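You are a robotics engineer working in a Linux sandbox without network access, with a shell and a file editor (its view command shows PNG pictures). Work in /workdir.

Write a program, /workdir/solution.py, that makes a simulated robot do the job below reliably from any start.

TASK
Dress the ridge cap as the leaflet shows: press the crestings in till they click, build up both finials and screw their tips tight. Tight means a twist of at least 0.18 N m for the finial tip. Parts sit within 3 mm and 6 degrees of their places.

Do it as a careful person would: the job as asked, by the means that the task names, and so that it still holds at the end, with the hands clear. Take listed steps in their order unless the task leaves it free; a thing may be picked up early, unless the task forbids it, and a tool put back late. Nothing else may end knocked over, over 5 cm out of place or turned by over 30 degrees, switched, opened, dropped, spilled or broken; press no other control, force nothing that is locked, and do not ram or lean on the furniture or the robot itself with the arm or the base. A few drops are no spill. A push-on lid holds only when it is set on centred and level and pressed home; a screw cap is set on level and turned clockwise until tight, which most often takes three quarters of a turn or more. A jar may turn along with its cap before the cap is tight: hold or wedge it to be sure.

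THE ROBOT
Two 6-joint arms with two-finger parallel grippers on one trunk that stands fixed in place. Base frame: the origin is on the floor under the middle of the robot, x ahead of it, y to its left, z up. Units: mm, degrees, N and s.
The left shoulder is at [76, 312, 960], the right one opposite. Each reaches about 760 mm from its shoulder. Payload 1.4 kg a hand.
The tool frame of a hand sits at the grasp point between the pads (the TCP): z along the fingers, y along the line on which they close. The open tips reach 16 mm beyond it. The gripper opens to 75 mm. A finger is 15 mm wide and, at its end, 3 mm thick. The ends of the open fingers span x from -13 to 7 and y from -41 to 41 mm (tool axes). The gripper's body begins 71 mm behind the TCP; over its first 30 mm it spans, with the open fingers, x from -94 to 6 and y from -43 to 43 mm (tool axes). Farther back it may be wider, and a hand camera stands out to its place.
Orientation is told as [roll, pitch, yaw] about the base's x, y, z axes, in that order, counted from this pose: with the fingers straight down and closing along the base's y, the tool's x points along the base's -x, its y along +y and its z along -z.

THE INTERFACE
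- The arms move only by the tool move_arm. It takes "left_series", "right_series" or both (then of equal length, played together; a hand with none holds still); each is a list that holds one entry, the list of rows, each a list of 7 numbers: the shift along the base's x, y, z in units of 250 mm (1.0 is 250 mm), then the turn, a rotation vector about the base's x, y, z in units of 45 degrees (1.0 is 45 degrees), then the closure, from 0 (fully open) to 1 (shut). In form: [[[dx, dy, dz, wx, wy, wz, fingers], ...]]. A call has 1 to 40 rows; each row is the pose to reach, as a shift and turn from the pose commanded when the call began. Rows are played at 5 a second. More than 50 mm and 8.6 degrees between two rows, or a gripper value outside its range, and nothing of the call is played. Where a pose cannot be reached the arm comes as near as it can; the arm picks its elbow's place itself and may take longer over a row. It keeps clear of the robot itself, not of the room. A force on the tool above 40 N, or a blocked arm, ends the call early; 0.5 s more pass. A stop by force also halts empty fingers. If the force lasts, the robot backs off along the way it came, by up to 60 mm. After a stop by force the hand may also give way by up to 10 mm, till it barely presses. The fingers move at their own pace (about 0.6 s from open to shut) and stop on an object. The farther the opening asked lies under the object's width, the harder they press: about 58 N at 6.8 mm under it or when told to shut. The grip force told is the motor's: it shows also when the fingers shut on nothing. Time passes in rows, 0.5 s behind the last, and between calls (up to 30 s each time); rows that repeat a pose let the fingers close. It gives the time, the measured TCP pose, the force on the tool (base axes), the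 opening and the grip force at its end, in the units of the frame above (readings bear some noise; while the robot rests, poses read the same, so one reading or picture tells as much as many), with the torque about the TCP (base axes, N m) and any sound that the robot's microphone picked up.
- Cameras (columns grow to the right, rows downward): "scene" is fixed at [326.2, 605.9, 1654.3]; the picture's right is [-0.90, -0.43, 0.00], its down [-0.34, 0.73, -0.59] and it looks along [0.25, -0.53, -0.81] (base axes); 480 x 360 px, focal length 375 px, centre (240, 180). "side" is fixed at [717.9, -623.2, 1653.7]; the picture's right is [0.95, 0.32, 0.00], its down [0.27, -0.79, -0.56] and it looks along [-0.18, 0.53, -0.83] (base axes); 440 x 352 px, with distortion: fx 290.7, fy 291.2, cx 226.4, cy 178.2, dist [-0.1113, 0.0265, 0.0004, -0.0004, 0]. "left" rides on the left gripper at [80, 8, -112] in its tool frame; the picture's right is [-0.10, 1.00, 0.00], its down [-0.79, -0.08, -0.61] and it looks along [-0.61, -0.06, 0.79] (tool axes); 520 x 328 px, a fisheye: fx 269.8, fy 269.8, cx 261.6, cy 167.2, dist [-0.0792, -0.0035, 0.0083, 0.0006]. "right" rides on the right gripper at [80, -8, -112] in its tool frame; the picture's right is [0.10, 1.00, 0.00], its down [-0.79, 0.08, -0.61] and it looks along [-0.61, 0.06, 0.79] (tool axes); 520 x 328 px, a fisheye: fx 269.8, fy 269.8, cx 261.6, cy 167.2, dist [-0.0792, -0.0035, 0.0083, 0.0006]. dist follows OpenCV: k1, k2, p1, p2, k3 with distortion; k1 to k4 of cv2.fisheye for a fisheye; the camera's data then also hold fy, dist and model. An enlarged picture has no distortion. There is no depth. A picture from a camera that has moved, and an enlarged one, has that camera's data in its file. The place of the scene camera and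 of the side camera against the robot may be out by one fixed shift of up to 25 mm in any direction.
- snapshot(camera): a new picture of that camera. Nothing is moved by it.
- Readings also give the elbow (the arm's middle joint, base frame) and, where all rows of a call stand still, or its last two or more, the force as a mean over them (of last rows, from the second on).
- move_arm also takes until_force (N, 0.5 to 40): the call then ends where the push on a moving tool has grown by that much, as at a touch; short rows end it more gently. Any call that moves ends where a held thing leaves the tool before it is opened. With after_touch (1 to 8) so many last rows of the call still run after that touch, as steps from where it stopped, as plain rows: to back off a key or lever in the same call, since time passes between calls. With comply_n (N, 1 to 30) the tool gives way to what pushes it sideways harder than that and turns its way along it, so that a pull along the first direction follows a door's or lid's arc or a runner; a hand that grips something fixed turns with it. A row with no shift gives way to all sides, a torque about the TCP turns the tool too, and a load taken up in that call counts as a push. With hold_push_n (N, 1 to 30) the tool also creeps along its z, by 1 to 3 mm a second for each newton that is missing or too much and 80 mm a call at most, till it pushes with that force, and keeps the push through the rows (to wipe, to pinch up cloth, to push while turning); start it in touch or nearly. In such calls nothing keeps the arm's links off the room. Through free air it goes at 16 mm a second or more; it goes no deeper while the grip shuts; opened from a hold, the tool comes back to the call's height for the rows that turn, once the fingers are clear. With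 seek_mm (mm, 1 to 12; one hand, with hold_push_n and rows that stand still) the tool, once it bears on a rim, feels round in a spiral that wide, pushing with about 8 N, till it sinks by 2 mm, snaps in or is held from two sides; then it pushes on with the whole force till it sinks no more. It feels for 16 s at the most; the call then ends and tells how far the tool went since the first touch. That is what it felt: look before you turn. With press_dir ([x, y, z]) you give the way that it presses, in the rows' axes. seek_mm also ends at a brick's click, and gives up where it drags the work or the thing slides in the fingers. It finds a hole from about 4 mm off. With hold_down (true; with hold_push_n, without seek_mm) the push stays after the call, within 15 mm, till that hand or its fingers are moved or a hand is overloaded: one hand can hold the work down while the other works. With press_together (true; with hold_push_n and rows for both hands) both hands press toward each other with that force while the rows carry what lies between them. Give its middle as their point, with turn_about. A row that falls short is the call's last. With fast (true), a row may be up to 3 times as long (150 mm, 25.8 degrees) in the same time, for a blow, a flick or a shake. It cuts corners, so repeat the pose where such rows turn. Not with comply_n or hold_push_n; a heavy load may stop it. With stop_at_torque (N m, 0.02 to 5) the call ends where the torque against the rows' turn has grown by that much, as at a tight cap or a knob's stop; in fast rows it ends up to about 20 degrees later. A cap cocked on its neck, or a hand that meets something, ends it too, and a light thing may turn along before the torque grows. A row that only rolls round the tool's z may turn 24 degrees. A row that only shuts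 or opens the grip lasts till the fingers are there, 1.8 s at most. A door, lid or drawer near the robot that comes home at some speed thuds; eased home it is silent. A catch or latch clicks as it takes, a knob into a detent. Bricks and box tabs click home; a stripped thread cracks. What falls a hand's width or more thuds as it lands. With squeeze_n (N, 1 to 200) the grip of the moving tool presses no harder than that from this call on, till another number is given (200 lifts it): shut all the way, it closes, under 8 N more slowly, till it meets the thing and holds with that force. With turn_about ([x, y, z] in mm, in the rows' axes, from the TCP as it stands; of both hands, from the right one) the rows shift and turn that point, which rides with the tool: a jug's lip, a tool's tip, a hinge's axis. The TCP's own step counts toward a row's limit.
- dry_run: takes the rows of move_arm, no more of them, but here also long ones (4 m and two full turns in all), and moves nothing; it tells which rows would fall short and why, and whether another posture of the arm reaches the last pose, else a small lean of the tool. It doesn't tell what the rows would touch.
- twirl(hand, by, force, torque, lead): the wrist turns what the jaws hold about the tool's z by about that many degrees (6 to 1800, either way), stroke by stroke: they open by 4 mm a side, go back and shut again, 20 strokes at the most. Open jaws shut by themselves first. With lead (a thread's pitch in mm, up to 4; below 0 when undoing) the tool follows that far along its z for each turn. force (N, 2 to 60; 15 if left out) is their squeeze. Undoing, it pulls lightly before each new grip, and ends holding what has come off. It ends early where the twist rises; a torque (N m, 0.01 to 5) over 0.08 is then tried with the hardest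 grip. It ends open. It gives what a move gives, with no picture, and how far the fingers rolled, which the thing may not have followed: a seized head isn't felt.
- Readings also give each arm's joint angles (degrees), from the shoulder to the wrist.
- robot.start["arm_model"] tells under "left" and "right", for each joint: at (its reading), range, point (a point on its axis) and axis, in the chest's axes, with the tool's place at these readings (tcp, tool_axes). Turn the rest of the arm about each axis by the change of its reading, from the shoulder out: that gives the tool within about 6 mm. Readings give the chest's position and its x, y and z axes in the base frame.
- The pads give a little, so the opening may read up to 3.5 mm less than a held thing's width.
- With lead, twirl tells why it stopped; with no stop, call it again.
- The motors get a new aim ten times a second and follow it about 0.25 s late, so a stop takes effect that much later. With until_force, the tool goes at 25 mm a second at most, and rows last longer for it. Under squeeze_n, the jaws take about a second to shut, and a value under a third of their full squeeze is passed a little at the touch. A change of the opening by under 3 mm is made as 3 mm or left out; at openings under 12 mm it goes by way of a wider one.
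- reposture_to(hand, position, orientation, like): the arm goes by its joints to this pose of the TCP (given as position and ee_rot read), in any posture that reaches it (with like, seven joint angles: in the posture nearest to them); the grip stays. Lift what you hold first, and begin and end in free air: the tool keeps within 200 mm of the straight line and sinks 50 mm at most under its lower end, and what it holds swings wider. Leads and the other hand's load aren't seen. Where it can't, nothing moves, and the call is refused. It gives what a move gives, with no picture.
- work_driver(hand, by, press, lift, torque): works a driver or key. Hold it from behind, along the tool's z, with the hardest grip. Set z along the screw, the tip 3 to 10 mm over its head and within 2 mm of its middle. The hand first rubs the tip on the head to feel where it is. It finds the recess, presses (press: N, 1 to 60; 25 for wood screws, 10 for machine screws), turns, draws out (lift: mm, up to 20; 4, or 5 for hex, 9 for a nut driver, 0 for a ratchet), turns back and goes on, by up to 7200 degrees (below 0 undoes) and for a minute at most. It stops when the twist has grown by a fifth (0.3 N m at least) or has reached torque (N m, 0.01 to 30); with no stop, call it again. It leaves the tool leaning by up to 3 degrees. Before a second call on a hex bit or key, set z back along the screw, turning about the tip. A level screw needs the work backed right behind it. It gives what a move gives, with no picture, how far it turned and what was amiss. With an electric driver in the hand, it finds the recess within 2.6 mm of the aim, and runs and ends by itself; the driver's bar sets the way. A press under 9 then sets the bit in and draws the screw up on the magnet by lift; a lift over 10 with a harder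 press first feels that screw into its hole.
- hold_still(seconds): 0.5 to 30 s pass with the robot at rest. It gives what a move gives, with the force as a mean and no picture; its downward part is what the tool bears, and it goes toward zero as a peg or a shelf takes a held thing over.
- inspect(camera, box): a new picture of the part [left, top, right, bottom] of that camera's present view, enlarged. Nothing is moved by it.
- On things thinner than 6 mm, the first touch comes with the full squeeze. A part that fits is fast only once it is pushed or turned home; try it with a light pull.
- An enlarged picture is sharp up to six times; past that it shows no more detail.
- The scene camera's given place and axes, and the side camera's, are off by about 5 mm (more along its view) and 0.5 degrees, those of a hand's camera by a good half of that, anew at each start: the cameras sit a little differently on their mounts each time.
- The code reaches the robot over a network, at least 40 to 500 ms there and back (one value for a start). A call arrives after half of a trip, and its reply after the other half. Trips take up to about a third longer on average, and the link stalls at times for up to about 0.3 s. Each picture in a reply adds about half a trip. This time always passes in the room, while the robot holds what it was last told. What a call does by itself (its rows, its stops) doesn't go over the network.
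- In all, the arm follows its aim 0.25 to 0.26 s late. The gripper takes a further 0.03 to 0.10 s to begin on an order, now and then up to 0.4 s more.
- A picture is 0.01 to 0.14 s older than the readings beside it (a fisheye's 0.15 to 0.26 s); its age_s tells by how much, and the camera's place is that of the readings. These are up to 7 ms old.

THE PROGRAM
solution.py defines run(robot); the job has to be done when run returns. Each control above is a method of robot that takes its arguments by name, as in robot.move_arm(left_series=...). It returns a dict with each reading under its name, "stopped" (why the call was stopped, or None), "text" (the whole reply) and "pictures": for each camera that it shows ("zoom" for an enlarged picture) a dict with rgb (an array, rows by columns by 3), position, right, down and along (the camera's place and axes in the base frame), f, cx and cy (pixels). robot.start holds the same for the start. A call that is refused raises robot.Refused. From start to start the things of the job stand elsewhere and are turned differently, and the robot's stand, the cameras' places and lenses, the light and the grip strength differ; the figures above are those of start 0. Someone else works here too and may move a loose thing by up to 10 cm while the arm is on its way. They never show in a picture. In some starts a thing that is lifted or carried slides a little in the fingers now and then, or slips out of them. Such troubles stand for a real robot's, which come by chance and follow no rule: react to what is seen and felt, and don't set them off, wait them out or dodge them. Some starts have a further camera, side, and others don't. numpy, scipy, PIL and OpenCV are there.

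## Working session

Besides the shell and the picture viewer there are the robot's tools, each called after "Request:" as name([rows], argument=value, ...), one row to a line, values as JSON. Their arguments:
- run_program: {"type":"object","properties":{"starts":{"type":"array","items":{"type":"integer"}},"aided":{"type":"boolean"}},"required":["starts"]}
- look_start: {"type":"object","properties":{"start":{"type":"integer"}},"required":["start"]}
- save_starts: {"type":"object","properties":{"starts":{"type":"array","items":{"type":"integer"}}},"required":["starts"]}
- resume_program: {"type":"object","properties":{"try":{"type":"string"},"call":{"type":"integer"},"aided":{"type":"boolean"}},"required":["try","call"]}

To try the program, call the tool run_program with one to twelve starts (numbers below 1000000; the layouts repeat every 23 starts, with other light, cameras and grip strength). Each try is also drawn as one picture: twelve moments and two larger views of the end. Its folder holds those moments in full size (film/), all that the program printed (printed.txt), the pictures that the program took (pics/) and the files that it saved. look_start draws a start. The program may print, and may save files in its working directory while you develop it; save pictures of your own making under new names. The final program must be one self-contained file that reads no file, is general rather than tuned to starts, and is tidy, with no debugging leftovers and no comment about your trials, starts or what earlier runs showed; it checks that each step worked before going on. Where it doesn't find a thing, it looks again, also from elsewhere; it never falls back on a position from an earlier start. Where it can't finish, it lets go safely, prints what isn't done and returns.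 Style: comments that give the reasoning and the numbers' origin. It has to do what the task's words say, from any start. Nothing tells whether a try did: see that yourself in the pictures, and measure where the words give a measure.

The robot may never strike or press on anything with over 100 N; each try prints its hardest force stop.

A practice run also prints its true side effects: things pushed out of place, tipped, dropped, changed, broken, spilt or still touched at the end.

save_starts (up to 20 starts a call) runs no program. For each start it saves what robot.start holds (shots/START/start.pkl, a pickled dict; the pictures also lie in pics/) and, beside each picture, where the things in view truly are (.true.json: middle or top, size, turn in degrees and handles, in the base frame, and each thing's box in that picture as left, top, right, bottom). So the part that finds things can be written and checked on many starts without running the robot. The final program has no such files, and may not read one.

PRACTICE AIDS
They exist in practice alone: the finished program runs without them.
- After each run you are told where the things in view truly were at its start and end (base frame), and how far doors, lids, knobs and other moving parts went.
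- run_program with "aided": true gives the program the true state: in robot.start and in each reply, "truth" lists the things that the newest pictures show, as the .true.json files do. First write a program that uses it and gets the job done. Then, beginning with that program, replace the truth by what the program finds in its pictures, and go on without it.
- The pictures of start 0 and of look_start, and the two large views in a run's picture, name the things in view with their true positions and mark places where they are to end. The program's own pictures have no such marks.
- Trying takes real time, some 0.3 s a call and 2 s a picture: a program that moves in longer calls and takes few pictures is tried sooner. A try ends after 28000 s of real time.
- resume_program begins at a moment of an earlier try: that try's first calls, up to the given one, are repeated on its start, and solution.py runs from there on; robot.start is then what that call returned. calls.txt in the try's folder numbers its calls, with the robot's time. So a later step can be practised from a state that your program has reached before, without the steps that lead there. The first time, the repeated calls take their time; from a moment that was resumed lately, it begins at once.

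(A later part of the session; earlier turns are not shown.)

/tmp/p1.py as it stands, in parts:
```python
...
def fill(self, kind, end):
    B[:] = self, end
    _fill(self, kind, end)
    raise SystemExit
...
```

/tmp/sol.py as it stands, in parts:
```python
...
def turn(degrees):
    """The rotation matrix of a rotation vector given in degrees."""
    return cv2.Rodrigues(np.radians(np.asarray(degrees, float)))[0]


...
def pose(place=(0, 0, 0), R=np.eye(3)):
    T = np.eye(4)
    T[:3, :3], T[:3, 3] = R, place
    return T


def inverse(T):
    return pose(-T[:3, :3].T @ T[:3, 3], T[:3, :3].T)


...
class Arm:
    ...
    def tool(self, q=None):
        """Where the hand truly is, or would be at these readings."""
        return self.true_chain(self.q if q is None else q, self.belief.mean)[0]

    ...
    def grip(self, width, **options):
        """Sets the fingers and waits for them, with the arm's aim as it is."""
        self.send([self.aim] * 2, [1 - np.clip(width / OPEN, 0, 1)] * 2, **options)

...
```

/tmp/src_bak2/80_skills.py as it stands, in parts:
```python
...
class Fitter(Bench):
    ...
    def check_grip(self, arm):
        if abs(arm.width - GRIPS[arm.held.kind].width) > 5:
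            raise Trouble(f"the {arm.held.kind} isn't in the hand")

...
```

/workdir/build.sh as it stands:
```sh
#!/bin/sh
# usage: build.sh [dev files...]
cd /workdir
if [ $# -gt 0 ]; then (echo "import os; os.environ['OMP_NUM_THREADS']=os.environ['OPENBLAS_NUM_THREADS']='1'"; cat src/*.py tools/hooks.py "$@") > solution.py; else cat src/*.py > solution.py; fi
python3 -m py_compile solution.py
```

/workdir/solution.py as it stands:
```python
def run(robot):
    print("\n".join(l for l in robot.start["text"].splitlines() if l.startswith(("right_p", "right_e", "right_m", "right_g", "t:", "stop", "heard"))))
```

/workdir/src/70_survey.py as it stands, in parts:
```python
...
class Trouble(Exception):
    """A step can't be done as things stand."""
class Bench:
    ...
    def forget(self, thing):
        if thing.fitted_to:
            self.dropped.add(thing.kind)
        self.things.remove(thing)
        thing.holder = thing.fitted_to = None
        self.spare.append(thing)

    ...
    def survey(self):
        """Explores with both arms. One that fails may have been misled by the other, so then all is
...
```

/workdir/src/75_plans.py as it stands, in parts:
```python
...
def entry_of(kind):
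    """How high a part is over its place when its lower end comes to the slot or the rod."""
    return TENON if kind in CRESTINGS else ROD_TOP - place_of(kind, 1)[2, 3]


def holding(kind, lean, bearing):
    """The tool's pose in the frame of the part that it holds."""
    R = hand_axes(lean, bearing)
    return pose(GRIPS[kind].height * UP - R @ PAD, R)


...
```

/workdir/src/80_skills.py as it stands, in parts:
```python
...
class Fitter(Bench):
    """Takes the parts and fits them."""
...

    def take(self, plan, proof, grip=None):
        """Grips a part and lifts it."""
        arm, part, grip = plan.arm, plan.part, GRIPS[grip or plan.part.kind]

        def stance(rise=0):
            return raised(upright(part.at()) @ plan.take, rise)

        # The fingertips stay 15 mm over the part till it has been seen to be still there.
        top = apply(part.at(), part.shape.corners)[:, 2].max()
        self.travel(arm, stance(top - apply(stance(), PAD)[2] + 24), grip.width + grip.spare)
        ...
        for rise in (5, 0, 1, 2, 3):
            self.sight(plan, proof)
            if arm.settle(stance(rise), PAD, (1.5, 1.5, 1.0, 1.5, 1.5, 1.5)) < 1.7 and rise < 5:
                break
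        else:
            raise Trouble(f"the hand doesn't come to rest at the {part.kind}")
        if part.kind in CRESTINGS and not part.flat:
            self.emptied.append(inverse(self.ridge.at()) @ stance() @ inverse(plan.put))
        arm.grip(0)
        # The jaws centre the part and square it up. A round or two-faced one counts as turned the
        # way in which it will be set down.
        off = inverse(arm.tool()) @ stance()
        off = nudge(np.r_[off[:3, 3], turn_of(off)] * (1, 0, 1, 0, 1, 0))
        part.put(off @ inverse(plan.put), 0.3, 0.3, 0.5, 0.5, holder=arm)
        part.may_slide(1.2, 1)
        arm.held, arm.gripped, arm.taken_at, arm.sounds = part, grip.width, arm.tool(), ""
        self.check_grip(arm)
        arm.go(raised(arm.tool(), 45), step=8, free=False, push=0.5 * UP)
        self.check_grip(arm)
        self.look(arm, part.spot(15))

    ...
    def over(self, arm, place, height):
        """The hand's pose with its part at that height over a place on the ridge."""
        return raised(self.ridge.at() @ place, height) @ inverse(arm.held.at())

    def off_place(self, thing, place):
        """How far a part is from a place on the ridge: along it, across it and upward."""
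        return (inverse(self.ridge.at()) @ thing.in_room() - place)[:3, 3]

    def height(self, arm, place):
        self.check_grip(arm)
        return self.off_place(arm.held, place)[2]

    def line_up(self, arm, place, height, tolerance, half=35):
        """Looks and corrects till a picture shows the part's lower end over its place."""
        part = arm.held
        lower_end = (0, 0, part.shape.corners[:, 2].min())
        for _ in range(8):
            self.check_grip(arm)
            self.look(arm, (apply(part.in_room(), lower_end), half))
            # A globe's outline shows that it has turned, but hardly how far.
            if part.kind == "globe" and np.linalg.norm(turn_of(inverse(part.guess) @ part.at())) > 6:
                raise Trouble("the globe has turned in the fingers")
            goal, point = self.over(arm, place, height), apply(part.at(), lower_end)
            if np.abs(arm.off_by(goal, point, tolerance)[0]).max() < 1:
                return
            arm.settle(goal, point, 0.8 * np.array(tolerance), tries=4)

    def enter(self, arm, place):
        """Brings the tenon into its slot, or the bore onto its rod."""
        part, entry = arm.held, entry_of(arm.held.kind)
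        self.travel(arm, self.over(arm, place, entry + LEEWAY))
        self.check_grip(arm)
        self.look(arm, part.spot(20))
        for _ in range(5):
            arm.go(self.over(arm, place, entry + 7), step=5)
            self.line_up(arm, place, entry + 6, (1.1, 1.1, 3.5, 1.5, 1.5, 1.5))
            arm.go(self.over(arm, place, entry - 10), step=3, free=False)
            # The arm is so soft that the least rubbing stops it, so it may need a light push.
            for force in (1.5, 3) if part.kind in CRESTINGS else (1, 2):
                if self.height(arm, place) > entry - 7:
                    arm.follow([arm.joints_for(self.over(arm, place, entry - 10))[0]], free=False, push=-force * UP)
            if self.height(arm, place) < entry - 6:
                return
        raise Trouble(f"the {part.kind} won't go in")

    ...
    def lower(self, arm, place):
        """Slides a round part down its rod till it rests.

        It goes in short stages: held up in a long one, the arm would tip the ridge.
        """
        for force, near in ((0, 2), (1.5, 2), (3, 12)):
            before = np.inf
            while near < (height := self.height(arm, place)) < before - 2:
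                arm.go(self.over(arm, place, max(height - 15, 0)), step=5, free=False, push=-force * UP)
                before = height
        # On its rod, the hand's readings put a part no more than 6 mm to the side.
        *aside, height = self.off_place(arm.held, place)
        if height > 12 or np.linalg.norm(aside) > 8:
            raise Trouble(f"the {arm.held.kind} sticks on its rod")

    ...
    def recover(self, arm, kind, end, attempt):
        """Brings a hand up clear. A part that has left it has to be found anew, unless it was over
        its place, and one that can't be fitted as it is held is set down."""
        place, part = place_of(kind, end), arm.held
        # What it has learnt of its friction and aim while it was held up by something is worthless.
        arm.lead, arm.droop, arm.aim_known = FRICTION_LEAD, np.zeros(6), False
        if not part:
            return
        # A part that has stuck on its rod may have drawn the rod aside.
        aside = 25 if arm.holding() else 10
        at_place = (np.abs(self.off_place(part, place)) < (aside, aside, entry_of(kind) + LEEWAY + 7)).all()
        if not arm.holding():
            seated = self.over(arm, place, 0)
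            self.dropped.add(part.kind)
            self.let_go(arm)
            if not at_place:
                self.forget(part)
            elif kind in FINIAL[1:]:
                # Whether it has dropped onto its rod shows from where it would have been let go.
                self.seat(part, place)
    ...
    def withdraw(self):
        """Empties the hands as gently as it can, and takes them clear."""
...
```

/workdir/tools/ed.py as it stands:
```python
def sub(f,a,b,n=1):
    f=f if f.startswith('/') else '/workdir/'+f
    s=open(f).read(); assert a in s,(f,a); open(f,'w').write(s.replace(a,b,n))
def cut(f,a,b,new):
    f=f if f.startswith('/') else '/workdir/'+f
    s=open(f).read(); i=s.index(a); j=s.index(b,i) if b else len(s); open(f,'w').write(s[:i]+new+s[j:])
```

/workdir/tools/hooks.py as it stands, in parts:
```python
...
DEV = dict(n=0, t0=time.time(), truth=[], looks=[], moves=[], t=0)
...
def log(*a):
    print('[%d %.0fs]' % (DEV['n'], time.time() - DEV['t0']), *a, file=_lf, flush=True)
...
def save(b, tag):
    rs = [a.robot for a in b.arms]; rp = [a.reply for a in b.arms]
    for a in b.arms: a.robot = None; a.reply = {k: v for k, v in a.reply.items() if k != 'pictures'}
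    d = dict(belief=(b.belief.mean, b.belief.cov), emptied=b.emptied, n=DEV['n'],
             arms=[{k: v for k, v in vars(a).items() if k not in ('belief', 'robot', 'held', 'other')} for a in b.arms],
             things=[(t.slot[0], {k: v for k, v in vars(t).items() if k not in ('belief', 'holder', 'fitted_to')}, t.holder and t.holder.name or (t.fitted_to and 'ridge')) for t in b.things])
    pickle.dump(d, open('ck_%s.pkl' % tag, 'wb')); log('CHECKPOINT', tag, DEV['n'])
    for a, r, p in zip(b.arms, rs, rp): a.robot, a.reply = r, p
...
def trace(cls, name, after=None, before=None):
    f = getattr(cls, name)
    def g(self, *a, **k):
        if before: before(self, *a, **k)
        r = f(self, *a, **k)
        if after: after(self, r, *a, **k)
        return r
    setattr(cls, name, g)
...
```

```bash
cd /workdir; PYTHONPATH=tools python3 - <<'EOF'
from ed import *
F='src/80_skills.py'
sub(F,'''    def take(self, plan, proof, grip=None):
''','''    def close_on(self, arm, part, width):
        """Shuts the fingers on a part of that width, and gives it up if they don't meet it."""
        arm.gripped, opening = width, arm.width
        arm.grip(0)
        if not arm.holding():
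            arm.grip(opening)
            self.dropped.add(part.kind)
            self.forget(part)
            raise Trouble(f"the {part.kind} isn't between the fingers")

    def take(self, plan, proof, grip=None):
''')
sub(F,'''        arm.grip(0)
        # The jaws centre''','''        self.close_on(arm, part, grip.width)
        # The jaws centre''')
sub(F,'''        arm.held, arm.gripped, arm.taken_at, arm.sounds = part, grip.width, arm.tool(), ""
        self.check_grip(arm)
''','''        arm.held, arm.taken_at, arm.sounds = part, arm.tool(), ""
''')
sub(F,'''            arm.grip(0)
            if not arm.holding():
                arm.grip(SWINGING)
                self.forget(tip)
                raise Trouble("the tip isn't on its rod")
''','''            self.close_on(arm, tip, GRIPS["tip"].width)
''')
sub(F,'''    def line_up(self, arm, place, height''','''    def down_to(self, arm, place, height):
        """Whether the part has come that low in its slot or on its rod, and not beside it. There the
        hand's readings put it less than 7 mm to the side."""
        return self.height(arm, place) < height and np.linalg.norm(self.off_place(arm.held, place)[:2]) < 8

    def line_up(self, arm, place, height''')
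sub(F,'''            if self.height(arm, place) < entry - 6:
''','''            if self.down_to(arm, place, entry - 6):
''')
sub(F,'''        # On its rod, the hand's readings put a part no more than 6 mm to the side.
        *aside, height = self.off_place(arm.held, place)
        if height > 12 or np.linalg.norm(aside) > 8:
''','''        if not self.down_to(arm, place, 12):
''')
sub(F,'''        # A part that has stuck on its rod may have drawn the rod aside.
        aside = 25 if arm.holding() else 10
        at_place = (np.abs(self.off_place(part, place)) < (aside, aside, entry_of(kind) + LEEWAY + 7)).all()
''','''        # A part that sticks or slips may push the soft arm aside by well over a centimetre.
        at_place = (np.abs(self.off_place(part, place)) < (entry_of(kind) + LEEWAY) * UP + 25).all()
''')
EOF
ls tools; cat tools/x1.py; sed -n 120,200p tools/hooks.py
```

```text
armfit.py
ba.py
core.py
devbase.py
e1.py
e2.py
e3.py
ed.py
fitfinger.py
geo.py
hooks.py
kin.py
lay.py
mont.py
offline.py
plot.py
recs.py
relook.py
shapes0.py
trk.py
wide.py
x1.py
x10.py
x11.py
x12.py
x13.py
x14.py
x15.py
x16.py
x17.py
x18.py
x19.py
x2.py
x20.py
x3.py
x4.py
x5.py
x6.py
x7.py
x8.py
x9.py

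def _fitted(b, r, kind, end, *a, **k):
    t = [t for t in b.things if t.kind == kind and t.fitted_to and np.sign(t.guess[0, 3]) == end][0]
    log('FITTED', kind, end, b.belief.mean[t.slot], 'proof %.2f' % DEV['proof'].get(t, -1), tru(t)); save(b, '%s%d' % (kind, end))
trace(Fitter, 'fit', _fitted)
trace(Fitter, 'recover', None, lambda b, arm, *a: arm.name == 'left' and save(b, 'trouble%d' % DEV['n']))
trace(Bench, 'reorient', lambda b, r, *a: log('REORIENTED', b.ridge.at()[:3, 3]), lambda b, *a: log('REORIENT', b.ridge.at()[:3, 3]))
trace(Fitter, 'confirm', None, None)
trace(Bench, 'survey', lambda b, r: (log('SURVEYED missing', b.missing()), save(b, 'survey')))
trace(Bench, 'identify', lambda b, r, look, px: log('  ident', r and (r.kind, r.at()[:3, 3].round(), '%.2f' % look.quality[r]), look.on_level(px, 25).round()))
trace(Arm, 'sync', lambda a, r: log('  sync', a.name, a.aim_known))
_pr = print
def print(*a, **k):
    _pr(*a, **k)
    if 'file' not in k: log('TROUBLE' if 'again' in str(a[0]) else 'PRINT', *a)

_snd = Arm.send
def _sn(self, aims, closures, **o):
    q0, a0 = self.q.copy(), self.aim.copy(); r = _snd(self, aims, closures, **o)
    import sys; f = sys._getframe(1); L = f.f_locals
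    DEV['moves'].append(dict(n=DEV['n'], arm=self.name, by=f.f_code.co_name, q0=q0, a0=a0, aims=np.array(aims), q=self.q.copy(), done=r, held=self.held and self.held.kind, free=L.get('free'), path=np.array(L['path']) if 'path' in L else None,
        tq=self.weight_torques(self.q), unit=self.yield_under(UP, self.q), F=self.reply[self.name + '_contact_force'], M=self.reply[self.name + '_ft_torque'], t=self.reply['t'], w=self.width, tool=self.tool()))
    return r
Arm.send = _sn
def dump(b=None):
    pickle.dump(DEV['looks'], open('looks.pkl', 'wb')); pickle.dump(DEV['moves'], open('moves.pkl', 'wb'))
# ---- truth watch: a thing is new if nothing of its name has been seen within 4 mm of there
SEEN = {}
def watch(truth):
    held = [a.held.kind for a in DEV['b'].arms if a.held] if DEV.get('b') else []
    for d in truth:
        c = np.array(d['centre']); L = SEEN.setdefault(d['name'], [])
        if not L or min(np.linalg.norm(c - e) for e in L) > 4:
            if DEV['n'] > 80 and not any(h in d['name'].replace('cresting', '') for h in held): log('MOVED', d['name'], c, 'yaw', d['yaw'], 'tilt', d.get('tilt'))
            L.append(c)
_pg = Proxy.__getattr__
def _g(s, name):
    f = _pg(s, name)
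    def g(**k):
        r = f(**k)
        if r.get('truth'): watch(r['truth'])
        return r
    return g
Proxy.__getattr__ = _g
_bi = Bench.__init__
def _b(self, robot): _bi(self, robot); DEV['b'] = self; watch(robot.start.get('truth') or [])
Bench.__init__ = _b
_lk = Bench.look
def _l(self, arm, *spots):
    H = arm.held and arm.held.at(); r = _lk(self, arm, *spots); DEV['proof'] = r.proof
    import sys; f = sys._getframe(1)
    if f.f_code.co_name == 'sight': log('  sight', f.f_locals['part'].kind, '%.2f' % r.proof[f.f_locals['part']])
    if arm.held:
        E = inverse(H) @ arm.held.at()
        if np.linalg.norm(E[:3, 3]) > 1.5 or np.linalg.norm(turn_of(E)) > 2.5 or r.proof[arm.held] < .4: log('INHAND', arm.held.kind, E[:3, 3], turn_of(E), 'q %.2f' % r.proof[arm.held], 'w', arm.width, tru(arm.held))
    if f.f_code.co_name == 'measure': log('  tip h %.1f' % self.off_place(f.f_locals['tip'], f.f_locals['place'])[2], 'ridge', self.ridge.at()[:3, 3], tru(f.f_locals['tip']))
    return r
Bench.look = _l
trace(Fitter, 'tighten', lambda b, r, arm, arc: log('TIGHTEN', r, arm.twist, len(arc)))
trace(Fitter, 'screw', lambda b, r, arm, tip, place: log('SCREWED h %.1f' % (inverse(b.ridge.at() @ place) @ tip.at())[2, 3], tru(tip)))
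def fitted(b, kind, end): return any(t.kind == kind and t.fitted_to and np.sign(t.guess[0, 3]) == end for t in b.things)
def go_on(b, kinds=CRESTINGS + FINIAL):
    for kind in kinds:
        for end in (1, -1):
            if not fitted(b, kind, end): b.fill(kind, end)
def few_strokes(n):
    global STROKES; STROKES = n; f = Fitter.screw
    def g(*a):
        try: f(*a)
        except Trouble as e:
            if 'tight' not in str(e): raise
    Fitter.screw = g
_run = run
def run(robot):
    try: pickle.dump(dict(robot.start), open('start.pkl', 'wb')); _run(Proxy(robot))
    except Exception: log(traceback.format_exc())
    finally: dump()
trace(Fitter, 'rake', lambda b, r, t, p, *a: log('RAKED', p.part.at()[:3, 3], heading(p.part.at()[:3, 0]), tru(p.part)), lambda b, t, p, *a: (log('RAKE', p.cost, p.part.at()[:3, 3], heading(p.part.at()[:3, 0])), save(b, 'rake%d' % DEV['n'])))
```

```bash
cd /workdir; for f in x18 x19 x20; do echo "--- $f"; cat tools/$f.py; done | cut -c1-220
```

```text
--- x18
# drops over the rod
DONE = set(); _lu = Fitter.line_up
def line_up(self, arm, place, height, *a, **k):
    _lu(self, arm, place, height, *a, **k)
    key = (arm.held.kind, int(np.sign(place[0, 3])))
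    if key in DROPS and key not in DONE:
        DONE.add(key); r = RND.choice([0, 3, 5, 7]); b = RND.uniform(0, 360)
        if r: arm.go(pose(turn((0, 0, b)) @ (r, 0, 0)) @ arm.tool())
        log('DROPPED', arm.name, key, r, self.off_place(arm.held, place)); arm.grip(arm.width + 10); arm.grip(0)
        self.check_grip(arm)
Fitter.line_up = line_up
trace(Look, 'sees_through', lambda l, r, p: log('THROUGH', p.kind, r))
few_strokes(1); ATTEMPTS = 4
def where(kind): return [(d['centre'], d.get('tilt')) for d in DEV['truth'] if kind in d['name'].replace('finial', '')]
def _run(robot):
    global RND, DROPS; RND = np.random.default_rng(int(abs(robot.start['left_position'][0]) * 10))
    DROPS = {(k, e) for k in FINIAL for e in (1, -1) if RND.uniform() < dict(hood=0.15, washer=0.8, pedestal=0.35, globe=0.25, collar=0.7, tip=0.5)[k]}
    b = Fitter(robot); b.survey(); dead = set()
    for kind in FINIAL:
        for end in (1, -1):
            if end in dead: continue
            try:
                b.fill(kind, end)
                if (kind, end) in DONE: log('RECOVERED', kind, end, where(kind))
            except b.mishaps as e:
                dead.add(end); b.withdraw(); log('GAVEUP', kind, end, e, where(kind)); save(b, 'gaveup%s%d' % (kind, end))
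                for arm in b.nearest_first(b.ridge.at() @ place_of(kind, end))[:1]:
                    b.travel(arm, beside(arm, *LOOKOUTS[2]), OPEN); cv2.imwrite('lost_%s_%s.png' % (kind, arm.name), b.look(arm).wide.rgb[..., ::-1]); b.park(arm)
--- x19
# drops over the rod
DONE = set(); _lu = Fitter.line_up
def line_up(self, arm, place, height, *a, **k):
    _lu(self, arm, place, height, *a, **k)
    key = (arm.held.kind, int(np.sign(place[0, 3])))
    if key in DROPS and key not in DONE:
        DONE.add(key); r = RND.choice([0, 2, 4] if key[0] == "hood" else [3, 7, 9]); b = RND.uniform(0, 360)
        if r: arm.go(pose(turn((0, 0, b)) @ (r, 0, 0)) @ arm.tool())
        log('DROPPED', arm.name, key, r, self.off_place(arm.held, place)); arm.grip(arm.width + 10); arm.grip(0)
        self.check_grip(arm)
Fitter.line_up = line_up
trace(Look, 'sees_through', lambda l, r, p: log('THROUGH', p.kind, r))
few_strokes(1); ATTEMPTS = 4
def where(kind): return [(d['centre'], d.get('tilt')) for d in DEV['truth'] if kind in d['name'].replace('finial', '')]
def _run(robot):
    global RND, DROPS; RND = np.random.default_rng(int(abs(robot.start['left_position'][0]) * 10))
    DROPS = {(k, e) for k in FINIAL for e in (1, -1) if RND.uniform() < dict(hood=0.9, washer=1, pedestal=0.6, globe=0, collar=0, tip=0)[k]}
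    b = Fitter(robot); b.survey(); dead = set()
    for kind in FINIAL[:3]:
        for end in (1, -1):
            if end in dead: continue
            try:
                b.fill(kind, end)
                if (kind, end) in DONE: log('RECOVERED', kind, end, where(kind))
            except b.mishaps as e:
                dead.add(end); b.withdraw(); log('GAVEUP', kind, end, e, where(kind)); save(b, 'gaveup%s%d' % (kind, end))
                for arm in b.nearest_first(b.ridge.at() @ place_of(kind, end))[:1]:
                    b.travel(arm, beside(arm, *LOOKOUTS[2]), OPEN); cv2.imwrite('lost_%s_%s.png' % (kind, arm.name), b.look(arm).wide.rgb[..., ::-1]); b.park(arm)
--- x20
def run(robot):
    st = pickle.load(open('/workdir/shots/306/start.pkl', 'rb')); now = robot.start
    p = Proxy(robot); p.start = st; b = Fitter(p); arm = b.arms[0]; arm.note(now); arm.closure = 1 - 44.2 / 75
    home = arm.tool(); x, y, z = apply(home, PAD); T = standing(x, y, z - 12.5, 0)
    stroke = [T @ h for h in longest_stroke(arm, T, np.zeros((1, 3)))]
    _pr('stroke', len(stroke), [(round(heading(S[:3, 2])), round(angle_between(S[:3, 2], -UP))) for S in (stroke[0], stroke[-1])])
    def tip():
        r = robot.snapshot(camera='left'); return [(d['centre'], d['yaw'], d['tilt']) for d in r['truth'] if 'tip' in d['name']]
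    for step, width in [(15, 60)] * 3 + [(50, 60)] * 2 + [(15, 44.2)] * 2 + [(50, 44.2)] * 4:
        arm.grip(width)
        k = int(np.argmin([np.linalg.norm(turn_of(S @ inverse(arm.tool()))) for S in stroke]))
        arm.go(*stroke[k::-1], step=step); t = tip(); _pr(step, width, t, arm.sounds)
        if not t or t[0][0][2] < 900: break
        arm.grip(60); arm.go(*stroke[:k], home, step=12); arm.settle(home, PAD, (1, 1, 1, 2, 2, 2), 3)
```

```bash
cd /workdir; cat > tools/x21.py <<'EOF'
# drops over the slot / rod with the hand pushed aside, or beside it
DONE = set(); _lu = Fitter.line_up
def line_up(self, arm, place, height, *a, **k):
    key = (arm.held.kind, int(np.sign(place[0, 3])))
    if key[0] == 'globe' and key not in DONE:
        DONE.add(key); self.belief.mean[arm.held.slot[3:]] += 10 * (inverse(arm.held.guess)[:3, 1]); log('TURNED')
    _lu(self, arm, place, height, *a, **k)
    if key in DROPS and key not in DONE:
        DONE.add(key); b = RND.uniform(0, 360); shift = pose(turn((0, 0, b)) @ (RND.uniform(12, 18), 0, 0))
        if DROPS[key] == 'beside': arm.go(pose(8 * UP) @ shift @ arm.tool())
        else: arm.go(self.over(arm, place, height - 9), step=3, free=False)
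        log('DROPPED', arm.name, key, DROPS[key], self.off_place(arm.held, place)); arm.grip(arm.width + 10)
        if DROPS[key] == 'in':
            arm.go(pose(25 * UP) @ arm.tool()); arm.go(pose(turn((0, 0, 180)) @ (13, 0, 0)) @ arm.tool())
        arm.grip(0); log('HAND', self.off_place(arm.held, place), arm.width)
        self.check_grip(arm)
Fitter.line_up = line_up
trace(Look, 'sees_through', lambda l, r, p: log('THROUGH', p.kind, r))
ATTEMPTS = 5
def where(kind): return [(d['centre'], d.get('tilt')) for d in DEV['truth'] if kind in d['name'].replace('finial', '').replace('cresting', '')]
def _run(robot):
    global RND, DROPS; RND = np.random.default_rng(int(abs(robot.start['left_position'][0]) * 10))
    e = int(RND.choice([1, -1]))
    DROPS = {('lily', e): 'in', (str(RND.choice(['lily', 'clover'])), -e): str(RND.choice(['in', 'beside'])), (str(RND.choice(['washer', 'pedestal'])), e): 'beside'}
    b = Fitter(robot); b.survey(); dead = set()
    for kind, end in [(k, x) for k in CRESTINGS[:2] for x in (1, -1) if k == 'lily' or (k, x) in DROPS] + [(k, e) for k in FINIAL[:4]]:
        if (end, kind in FINIAL) in dead: continue
        try:
            b.fill(kind, end)
            if (kind, end) in DONE: log('RECOVERED', kind, end, where(kind))
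        except b.mishaps as x:
            dead.add((end, kind in FINIAL)); b.withdraw(); log('GAVEUP', kind, end, x, where(kind)); save(b, 'gaveup%s%d' % (kind, end))
EOF
./build.sh tools/x21.py
```

```text
(no output)
```

Request:
run_program(starts=[335,301,303,307,312,316,318,320], aided=true)

```text
start 335: the program ran to its end; ended at 1809 s after 1315 calls; force stops 0; side effects: none; picture: runs/091_start335/film.png
truly, at the start (base frame, mm): end hood middle [714.0, 342.0, 767.0], turned 77.0 degrees; weather washer middle [439.0, 231.0, 744.0], turned 102.0 degrees; finial pedestal middle [546.0, 234.0, 758.0], turned 83.0 degrees; finial globe middle [574.0, 309.0, 762.0], turned 96.0 degrees; finial collar middle [489.0, 362.0, 746.0], turned 74.0 degrees; end hood middle [743.0, -453.0, 767.0], turned -112.0 degrees; weather washer middle [596.0, -410.0, 744.0], turned -114.0 degrees; finial pedestal middle [496.0, -408.0, 758.0], turned -100.0 degrees; finial globe middle [562.0, -286.0, 762.0], turned -106.0 degrees; finial collar middle [470.0, -316.0, 746.0], turned -92.0 degrees; lily cresting middle [484.0, 88.0, 793.0], turned -72.0 degrees; clover cresting middle [506.0, 20.0, 783.0], turned -72.0 degrees; ring cresting middle [461.0, 156.0, 774.0], turned -72.0 degrees; finial tip middle [593.0, 409.0, 779.0], turned -120.0 degrees; lily cresting middle [489.0, -253.0, 793.0], turned -87.0 degrees; clover cresting middle [481.0, -109.0, 783.0], turned -87.0 degrees
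truly, at the end (base frame, mm): end hood middle [669.0, 144.0, 775.0], turned 91.0 degrees; weather washer middle [669.0, 129.0, 806.0], turned 102.0 degrees; finial pedestal middle [662.0, 101.0, 808.0], turned -91.0 degrees; finial globe middle [574.0, 309.0, 762.0], turned 96.0 degrees; finial collar middle [489.0, 362.0, 746.0], turned 74.0 degrees; end hood middle [743.0, -453.0, 767.0], turned -112.0 degrees; weather washer middle [596.0, -410.0, 744.0], turned -114.0 degrees; finial pedestal middle [524.0, -522.0, 758.0], turned -109.0 degrees; finial globe middle [562.0, -286.0, 762.0], turned -106.0 degrees; finial collar middle [470.0, -316.0, 746.0], turned -92.0 degrees; lily cresting middle [670.0, -25.0, 825.0], turned -91.0 degrees; clover cresting middle [506.0, 20.0, 783.0], turned -72.0 degrees; ring cresting middle [461.0, 157.0, 774.0], turned -72.0 degrees; finial tip middle [593.0, 409.0, 779.0], turned -120.0 degrees; lily cresting middle [670.0, -75.0, 825.0], turned -90.0 degrees; clover cresting middle [481.0, -109.0, 783.0], turned -87.0 degrees
Trying again: the lily isn't in the hand.
Trying again: the pedestal isn't where it was.
Trying again: the pedestal isn't in the hand.
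Trying again: a part isn't in its place.
Trying again: the pedestal can't be reached.

start 301: the program ran to its end; ended at 1462 s after 1039 calls; force stops 0; side effects: none; picture: runs/091_start301/film.png
truly, at the start (base frame, mm): end hood middle [765.0, 297.0, 767.0], turned 54.0 degrees; weather washer middle [451.0, 246.0, 744.0], turned 113.0 degrees; finial pedestal middle [561.0, 126.0, 758.0], turned 119.0 degrees; finial globe middle [551.0, 353.0, 762.0], turned 84.0 degrees; finial collar middle [547.0, 289.0, 746.0], turned 82.0 degrees; end hood middle [749.0, -373.0, 767.0], turned -84.0 degrees; weather washer middle [611.0, -492.0, 744.0], turned -118.0 degrees; finial pedestal middle [504.0, -464.0, 758.0], turned -99.0 degrees; finial globe middle [552.0, -339.0, 762.0], turned -103.0 degrees; finial collar middle [459.0, -333.0, 746.0], turned -73.0 degrees; lily cresting middle [477.0, 85.0, 793.0], turned -87.0 degrees; clover cresting middle [480.0, 13.0, 783.0], turned -87.0 degrees; ring cresting middle [473.0, 157.0, 774.0], turned -87.0 degrees; finial tip middle [486.0, 364.0, 779.0], turned -66.0 degrees; lily cresting middle [494.0, -249.0, 793.0], turned -101.0 degrees; clover cresting middle [522.0, -108.0, 783.0], turned -101.0 degrees
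truly, at the end (base frame, mm): end hood middle [669.0, 306.0, 782.0], turned 75.0 degrees; weather washer middle [666.0, 292.0, 814.0], turned 111.0 degrees; finial pedestal middle [535.0, 130.0, 758.0], turned 141.0 degrees; finial globe middle [551.0, 353.0, 762.0], turned 84.0 degrees; finial collar middle [547.0, 289.0, 746.0], turned 82.0 degrees; end hood middle [749.0, -373.0, 767.0], turned -84.0 degrees; weather washer middle [611.0, -492.0, 744.0], turned -118.0 degrees; finial pedestal middle [504.0, -464.0, 758.0], turned -99.0 degrees; finial globe middle [552.0, -339.0, 762.0], turned -103.0 degrees; finial collar middle [459.0, -333.0, 746.0], turned -73.0 degrees; lily cresting middle [623.0, 144.0, 833.0], turned -107.0 degrees; clover cresting middle [480.0, 12.0, 783.0], turned -87.0 degrees; ring cresting middle [473.0, 156.0, 774.0], turned -87.0 degrees; finial tip middle [486.0, 364.0, 779.0], turned -66.0 degrees; lily cresting middle [765.0, -8.0, 746.0], turned 0.0 degrees; clover cresting middle [481.0, -104.0, 783.0], turned -87.0 degrees
Trying again: the lily isn't in the hand.
Trying again: the lily isn't in the hand.
Trying again: the lily isn't where it was.
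Trying again: no lily is to be seen.
Trying again: no lily is to be seen.
Trying again: the washer sticks on its rod.
Trying again: the washer won't go in.
Trying again: the left arm is held up.
Trying again: the left arm is held up.

start 303: the program ran to its end; ended at 3904 s after 2299 calls; force stops 0; side effects: none; picture: runs/091_start303/film.png
truly, at the start (base frame, mm): end hood middle [792.0, 262.0, 767.0], turned 76.0 degrees; weather washer middle [474.0, 231.0, 744.0], turned 71.0 degrees; finial pedestal middle [576.0, 282.0, 758.0], turned 81.0 degrees; finial globe middle [639.0, 364.0, 762.0], turned 103.0 degrees; finial collar middle [459.0, 306.0, 746.0], turned 58.0 degrees; end hood middle [811.0, -459.0, 767.0], turned -58.0 degrees; weather washer middle [555.0, -495.0, 744.0], turned -68.0 degrees; finial pedestal middle [460.0, -403.0, 758.0], turned -82.0 degrees; finial globe middle [635.0, -377.0, 762.0], turned -66.0 degrees; finial collar middle [509.0, -331.0, 746.0], turned -54.0 degrees; lily cresting middle [479.0, 89.0, 793.0], turned -70.0 degrees; clover cresting middle [504.0, 22.0, 783.0], turned -70.0 degrees; ring cresting middle [455.0, 157.0, 774.0], turned -70.0 degrees; finial tip middle [560.0, 399.0, 779.0], turned -99.0 degrees; lily cresting middle [504.0, -229.0, 793.0], turned -80.0 degrees; clover cresting middle [478.0, -87.0, 783.0], turned -80.0 degrees
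truly, at the end (base frame, mm): end hood middle [792.0, 262.0, 767.0], turned 76.0 degrees; weather washer middle [634.0, 458.0, 744.0], turned -176.0 degrees; finial pedestal middle [576.0, 282.0, 758.0], turned 81.0 degrees; finial globe middle [639.0, 364.0, 762.0], turned 103.0 degrees; finial collar middle [459.0, 306.0, 746.0], turned 58.0 degrees; end hood middle [669.0, -244.0, 775.0], turned -90.0 degrees; weather washer middle [820.0, -52.0, 744.0], turned -175.0 degrees; finial pedestal middle [460.0, -403.0, 758.0], turned -82.0 degrees; finial globe middle [635.0, -377.0, 762.0], turned -66.0 degrees; finial collar middle [509.0, -331.0, 746.0], turned -54.0 degrees; lily cresting middle [670.0, -26.0, 825.0], turned -90.0 degrees; clover cresting middle [586.0, 33.0, 752.0], turned -52.0 degrees; ring cresting middle [454.0, 158.0, 774.0], turned -70.0 degrees; finial tip middle [560.0, 399.0, 779.0], turned -99.0 degrees; lily cresting middle [670.0, -76.0, 825.0], turned -90.0 degrees; clover cresting middle [670.0, 24.0, 816.0], turned -90.0 degrees
Trying again: the lily isn't in the hand.
Trying again: the clover isn't in the hand.
Trying again: the clover isn't where it was.
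Trying again: the washer isn't in the hand.
Trying again: a part isn't in its place.
Trying again: the washer can't be reached.
Trying again: the washer can't be reached.

start 307: the program ran to its end; ended at 1017 s after 680 calls; force stops 0; side effects: none; picture: runs/091_start307/film.png
truly, at the start (base frame, mm): end hood middle [779.0, 318.0, 767.0], turned 105.0 degrees; weather washer middle [572.0, 230.0, 744.0], turned 119.0 degrees; finial pedestal middle [663.0, 269.0, 758.0], turned 98.0 degrees; finial globe middle [568.0, 382.0, 762.0], turned 112.0 degrees; finial collar middle [473.0, 279.0, 746.0], turned 108.0 degrees; end hood middle [753.0, -444.0, 767.0], turned -86.0 degrees; weather washer middle [561.0, -408.0, 744.0], turned -124.0 degrees; finial pedestal middle [471.0, -407.0, 758.0], turned -86.0 degrees; finial globe middle [539.0, -312.0, 762.0], turned -112.0 degrees; finial collar middle [460.0, -335.0, 746.0], turned -70.0 degrees; lily cresting middle [516.0, 82.0, 793.0], turned -113.0 degrees; clover cresting middle [488.0, 15.0, 783.0], turned -113.0 degrees; ring cresting middle [544.0, 148.0, 774.0], turned -113.0 degrees; finial tip middle [544.0, 303.0, 779.0], turned -125.0 degrees; lily cresting middle [463.0, -192.0, 793.0], turned -123.0 degrees; clover cresting middle [540.0, -70.0, 783.0], turned -123.0 degrees
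truly, at the end (base frame, mm): end hood middle [779.0, 318.0, 767.0], turned 105.0 degrees; weather washer middle [572.0, 230.0, 744.0], turned 119.0 degrees; finial pedestal middle [663.0, 269.0, 758.0], turned 98.0 degrees; finial globe middle [568.0, 382.0, 762.0], turned 112.0 degrees; finial collar middle [473.0, 279.0, 746.0], turned 108.0 degrees; end hood middle [670.0, -243.0, 775.0], turned -90.0 degrees; weather washer middle [668.0, -228.0, 806.0], turned -102.0 degrees; finial pedestal middle [784.0, -421.0, 758.0], turned -135.0 degrees; finial globe middle [539.0, -312.0, 762.0], turned -112.0 degrees; finial collar middle [460.0, -335.0, 746.0], turned -70.0 degrees; lily cresting middle [670.0, -25.0, 825.0], turned -90.0 degrees; clover cresting middle [488.0, 15.0, 783.0], turned -113.0 degrees; ring cresting middle [544.0, 148.0, 774.0], turned -113.0 degrees; finial tip middle [544.0, 303.0, 779.0], turned -125.0 degrees; lily cresting middle [583.0, -84.0, 754.0], turned -41.0 degrees; clover cresting middle [540.0, -70.0, 783.0], turned -122.0 degrees
Trying again: the lily isn't in the hand.
Trying again: the lily isn't in the hand.
Trying again: the lily isn't where it was.
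Trying again: no lily is to be seen.
Trying again: the lily isn't where it was.
Trying again: the pedestal isn't in the hand.
Trying again: a part isn't in its place.
Trying again: the pedestal can't be reached.
Trying again: the pedestal can't be reached.

start 312: the program ran to its end; ended at 992 s after 784 calls; force stops 0; side effects: ridge seal1 on the floor; picture: runs/091_start312/film.png
truly, at the start (base frame, mm): end hood middle [714.0, 342.0, 767.0], turned 77.0 degrees; weather washer middle [438.0, 231.0, 744.0], turned 102.0 degrees; finial pedestal middle [546.0, 234.0, 758.0], turned 83.0 degrees; finial globe middle [574.0, 309.0, 762.0], turned 96.0 degrees; finial collar middle [489.0, 362.0, 746.0], turned 74.0 degrees; end hood middle [743.0, -453.0, 767.0], turned -112.0 degrees; weather washer middle [596.0, -410.0, 744.0], turned -114.0 degrees; finial pedestal middle [496.0, -408.0, 758.0], turned -100.0 degrees; finial globe middle [563.0, -286.0, 762.0], turned -106.0 degrees; finial collar middle [470.0, -316.0, 746.0], turned -92.0 degrees; lily cresting middle [484.0, 88.0, 793.0], turned -72.0 degrees; clover cresting middle [506.0, 20.0, 783.0], turned -72.0 degrees; ring cresting middle [461.0, 156.0, 774.0], turned -72.0 degrees; finial tip middle [593.0, 409.0, 779.0], turned -120.0 degrees; lily cresting middle [489.0, -253.0, 793.0], turned -87.0 degrees; clover cresting middle [481.0, -109.0, 783.0], turned -87.0 degrees
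truly, at the end (base frame, mm): end hood middle [714.0, 342.0, 767.0], turned 77.0 degrees; weather washer middle [669.0, -228.0, 806.0], turned 90.0 degrees; finial pedestal middle [546.0, 234.0, 758.0], turned 83.0 degrees; finial globe middle [574.0, 309.0, 762.0], turned 96.0 degrees; finial collar middle [489.0, 362.0, 746.0], turned 74.0 degrees; end hood middle [669.0, -244.0, 775.0], turned -90.0 degrees; weather washer middle [303.0, 470.0, 4.0], turned -13.0 degrees; finial pedestal middle [669.0, -229.0, 828.0], turned -80.0 degrees; finial globe middle [670.0, -228.0, 868.0], turned -98.0 degrees; finial collar middle [470.0, -316.0, 746.0], turned -92.0 degrees; lily cresting middle [670.0, -25.0, 825.0], turned -91.0 degrees; clover cresting middle [762.0, 30.0, 761.0], turned -93.0 degrees; ring cresting middle [460.0, 156.0, 774.0], turned -71.0 degrees; finial tip middle [593.0, 409.0, 779.0], turned -120.0 degrees; lily cresting middle [670.0, -75.0, 825.0], turned -91.0 degrees; clover cresting middle [670.0, 25.0, 816.0], turned -90.0 degrees
Trying again: the lily isn't in the hand.
Trying again: the clover isn't where it was.
Trying again: the clover isn't in the hand.
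Trying again: the clover isn't where it was.
Trying again: the washer isn't in the hand.
Trying again: a part isn't in its place.
Trying again: the globe has turned in the fingers.

start 316: the program ran to its end; ended at 1138 s after 755 calls; force stops 0; side effects: none; picture: runs/091_start316/film.png
truly, at the start (base frame, mm): end hood middle [716.0, 300.0, 767.0], turned 65.0 degrees; weather washer middle [479.0, 248.0, 744.0], turned 98.0 degrees; finial pedestal middle [582.0, 270.0, 758.0], turned 118.0 degrees; finial globe middle [603.0, 392.0, 762.0], turned 113.0 degrees; finial collar middle [522.0, 341.0, 746.0], turned 86.0 degrees; end hood middle [742.0, -457.0, 767.0], turned -101.0 degrees; weather washer middle [566.0, -453.0, 744.0], turned -82.0 degrees; finial pedestal middle [567.0, -342.0, 758.0], turned -113.0 degrees; finial globe middle [680.0, -361.0, 762.0], turned -86.0 degrees; finial collar middle [451.0, -316.0, 746.0], turned -53.0 degrees; lily cresting middle [511.0, 93.0, 793.0], turned -62.0 degrees; clover cresting middle [545.0, 30.0, 783.0], turned -62.0 degrees; ring cresting middle [478.0, 157.0, 774.0], turned -62.0 degrees; finial tip middle [455.0, 367.0, 779.0], turned -55.0 degrees; lily cresting middle [526.0, -217.0, 793.0], turned -70.0 degrees; clover cresting middle [478.0, -81.0, 783.0], turned -70.0 degrees
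truly, at the end (base frame, mm): end hood middle [716.0, 300.0, 767.0], turned 65.0 degrees; weather washer middle [479.0, 248.0, 744.0], turned 98.0 degrees; finial pedestal middle [670.0, -228.0, 828.0], turned 56.0 degrees; finial globe middle [603.0, 392.0, 762.0], turned 113.0 degrees; finial collar middle [522.0, 341.0, 746.0], turned 86.0 degrees; end hood middle [670.0, -243.0, 775.0], turned -91.0 degrees; weather washer middle [669.0, -228.0, 806.0], turned -56.0 degrees; finial pedestal middle [777.0, -58.0, 758.0], turned -27.0 degrees; finial globe middle [670.0, -228.0, 868.0], turned -67.0 degrees; finial collar middle [451.0, -316.0, 746.0], turned -53.0 degrees; lily cresting middle [670.0, -25.0, 825.0], turned -91.0 degrees; clover cresting middle [545.0, 30.0, 783.0], turned -62.0 degrees; ring cresting middle [477.0, 157.0, 774.0], turned -62.0 degrees; finial tip middle [455.0, 367.0, 779.0], turned -55.0 degrees; lily cresting middle [670.0, -75.0, 825.0], turned -91.0 degrees; clover cresting middle [478.0, -81.0, 783.0], turned -70.0 degrees
Trying again: the lily isn't in the hand.
Trying again: the lily isn't in the hand.
Trying again: the pedestal isn't where it was.
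Trying again: the pedestal isn't in the hand.
Trying again: a part isn't in its place.
Trying again: the globe has turned in the fingers.

start 318: the program ran to its end; ended at 1276 s after 797 calls; force stops 0; side effects: none; picture: runs/091_start318/film.png
truly, at the start (base frame, mm): end hood middle [668.0, 284.0, 767.0], turned 90.0 degrees; weather washer middle [486.0, 267.0, 744.0], turned 90.0 degrees; finial pedestal middle [555.0, 204.0, 758.0], turned 122.0 degrees; finial globe middle [633.0, 388.0, 762.0], turned 98.0 degrees; finial collar middle [502.0, 331.0, 746.0], turned 85.0 degrees; end hood middle [738.0, -463.0, 767.0], turned -65.0 degrees; weather washer middle [569.0, -510.0, 744.0], turned -60.0 degrees; finial pedestal middle [495.0, -461.0, 758.0], turned -70.0 degrees; finial globe middle [592.0, -333.0, 762.0], turned -121.0 degrees; finial collar middle [451.0, -341.0, 746.0], turned -91.0 degrees; lily cresting middle [546.0, 50.0, 793.0], turned -83.0 degrees; clover cresting middle [555.0, -21.0, 783.0], turned -83.0 degrees; ring cresting middle [537.0, 122.0, 774.0], turned -83.0 degrees; finial tip middle [477.0, 416.0, 779.0], turned -51.0 degrees; lily cresting middle [476.0, -254.0, 793.0], turned -91.0 degrees; clover cresting middle [479.0, -110.0, 783.0], turned -91.0 degrees
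truly, at the end (base frame, mm): end hood middle [668.0, 284.0, 767.0], turned 90.0 degrees; weather washer middle [486.0, 267.0, 744.0], turned 90.0 degrees; finial pedestal middle [555.0, 204.0, 758.0], turned 122.0 degrees; finial globe middle [633.0, 388.0, 762.0], turned 98.0 degrees; finial collar middle [502.0, 331.0, 746.0], turned 85.0 degrees; end hood middle [670.0, -244.0, 775.0], turned -91.0 degrees; weather washer middle [669.0, -229.0, 806.0], turned -5.0 degrees; finial pedestal middle [669.0, -229.0, 828.0], turned -19.0 degrees; finial globe middle [669.0, -229.0, 868.0], turned -103.0 degrees; finial collar middle [451.0, -341.0, 746.0], turned -91.0 degrees; lily cresting middle [670.0, -26.0, 825.0], turned -91.0 degrees; clover cresting middle [556.0, -21.0, 783.0], turned -83.0 degrees; ring cresting middle [538.0, 122.0, 774.0], turned -83.0 degrees; finial tip middle [477.0, 416.0, 779.0], turned -51.0 degrees; lily cresting middle [670.0, -76.0, 825.0], turned -92.0 degrees; clover cresting middle [479.0, -110.0, 783.0], turned -92.0 degrees
Trying again: the lily isn't in the hand.
Trying again: the lily isn't in the hand.
Trying again: the pedestal isn't in the hand.
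Trying again: a part isn't in its place.
Trying again: the globe has turned in the fingers.

start 320: the program ran to its end; ended at 918 s after 748 calls; force stops 0; side effects: none; picture: runs/091_start320/film.png
truly, at the start (base frame, mm): end hood middle [709.0, 326.0, 767.0], turned 74.0 degrees; weather washer middle [457.0, 270.0, 744.0], turned 98.0 degrees; finial pedestal middle [541.0, 259.0, 758.0], turned 98.0 degrees; finial globe middle [603.0, 331.0, 762.0], turned 80.0 degrees; finial collar middle [493.0, 350.0, 746.0], turned 99.0 degrees; end hood middle [714.0, -437.0, 767.0], turned -80.0 degrees; weather washer middle [538.0, -503.0, 744.0], turned -87.0 degrees; finial pedestal middle [450.0, -412.0, 758.0], turned -105.0 degrees; finial globe middle [536.0, -336.0, 762.0], turned -97.0 degrees; finial collar middle [474.0, -332.0, 746.0], turned -101.0 degrees; lily cresting middle [497.0, 91.0, 793.0], turned -65.0 degrees; clover cresting middle [527.0, 26.0, 783.0], turned -65.0 degrees; ring cresting middle [467.0, 156.0, 774.0], turned -65.0 degrees; finial tip middle [537.0, 429.0, 779.0], turned -88.0 degrees; lily cresting middle [533.0, -248.0, 793.0], turned -71.0 degrees; clover cresting middle [486.0, -112.0, 783.0], turned -71.0 degrees
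truly, at the end (base frame, mm): end hood middle [709.0, 326.0, 767.0], turned 74.0 degrees; weather washer middle [457.0, 270.0, 744.0], turned 98.0 degrees; finial pedestal middle [541.0, 259.0, 758.0], turned 98.0 degrees; finial globe middle [602.0, 332.0, 762.0], turned 80.0 degrees; finial collar middle [493.0, 350.0, 746.0], turned 99.0 degrees; end hood middle [671.0, -244.0, 775.0], turned -90.0 degrees; weather washer middle [670.0, -228.0, 806.0], turned -144.0 degrees; finial pedestal middle [670.0, -228.0, 828.0], turned -74.0 degrees; finial globe middle [669.0, -228.0, 868.0], turned -76.0 degrees; finial collar middle [474.0, -332.0, 746.0], turned -101.0 degrees; lily cresting middle [670.0, -26.0, 825.0], turned -90.0 degrees; clover cresting middle [634.0, 296.0, 763.0], turned 59.0 degrees; ring cresting middle [467.0, 156.0, 774.0], turned -65.0 degrees; finial tip middle [537.0, 429.0, 779.0], turned -88.0 degrees; lily cresting middle [670.0, -76.0, 825.0], turned -91.0 degrees; clover cresting middle [670.0, 24.0, 816.0], turned -90.0 degrees
Trying again: the lily isn't in the hand.
Trying again: the clover isn't in the hand.
Trying again: the clover isn't between the fingers.
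Trying again: the washer isn't in the hand.
Trying again: a part isn't in its place.
Trying again: the globe has turned in the fingers.
```

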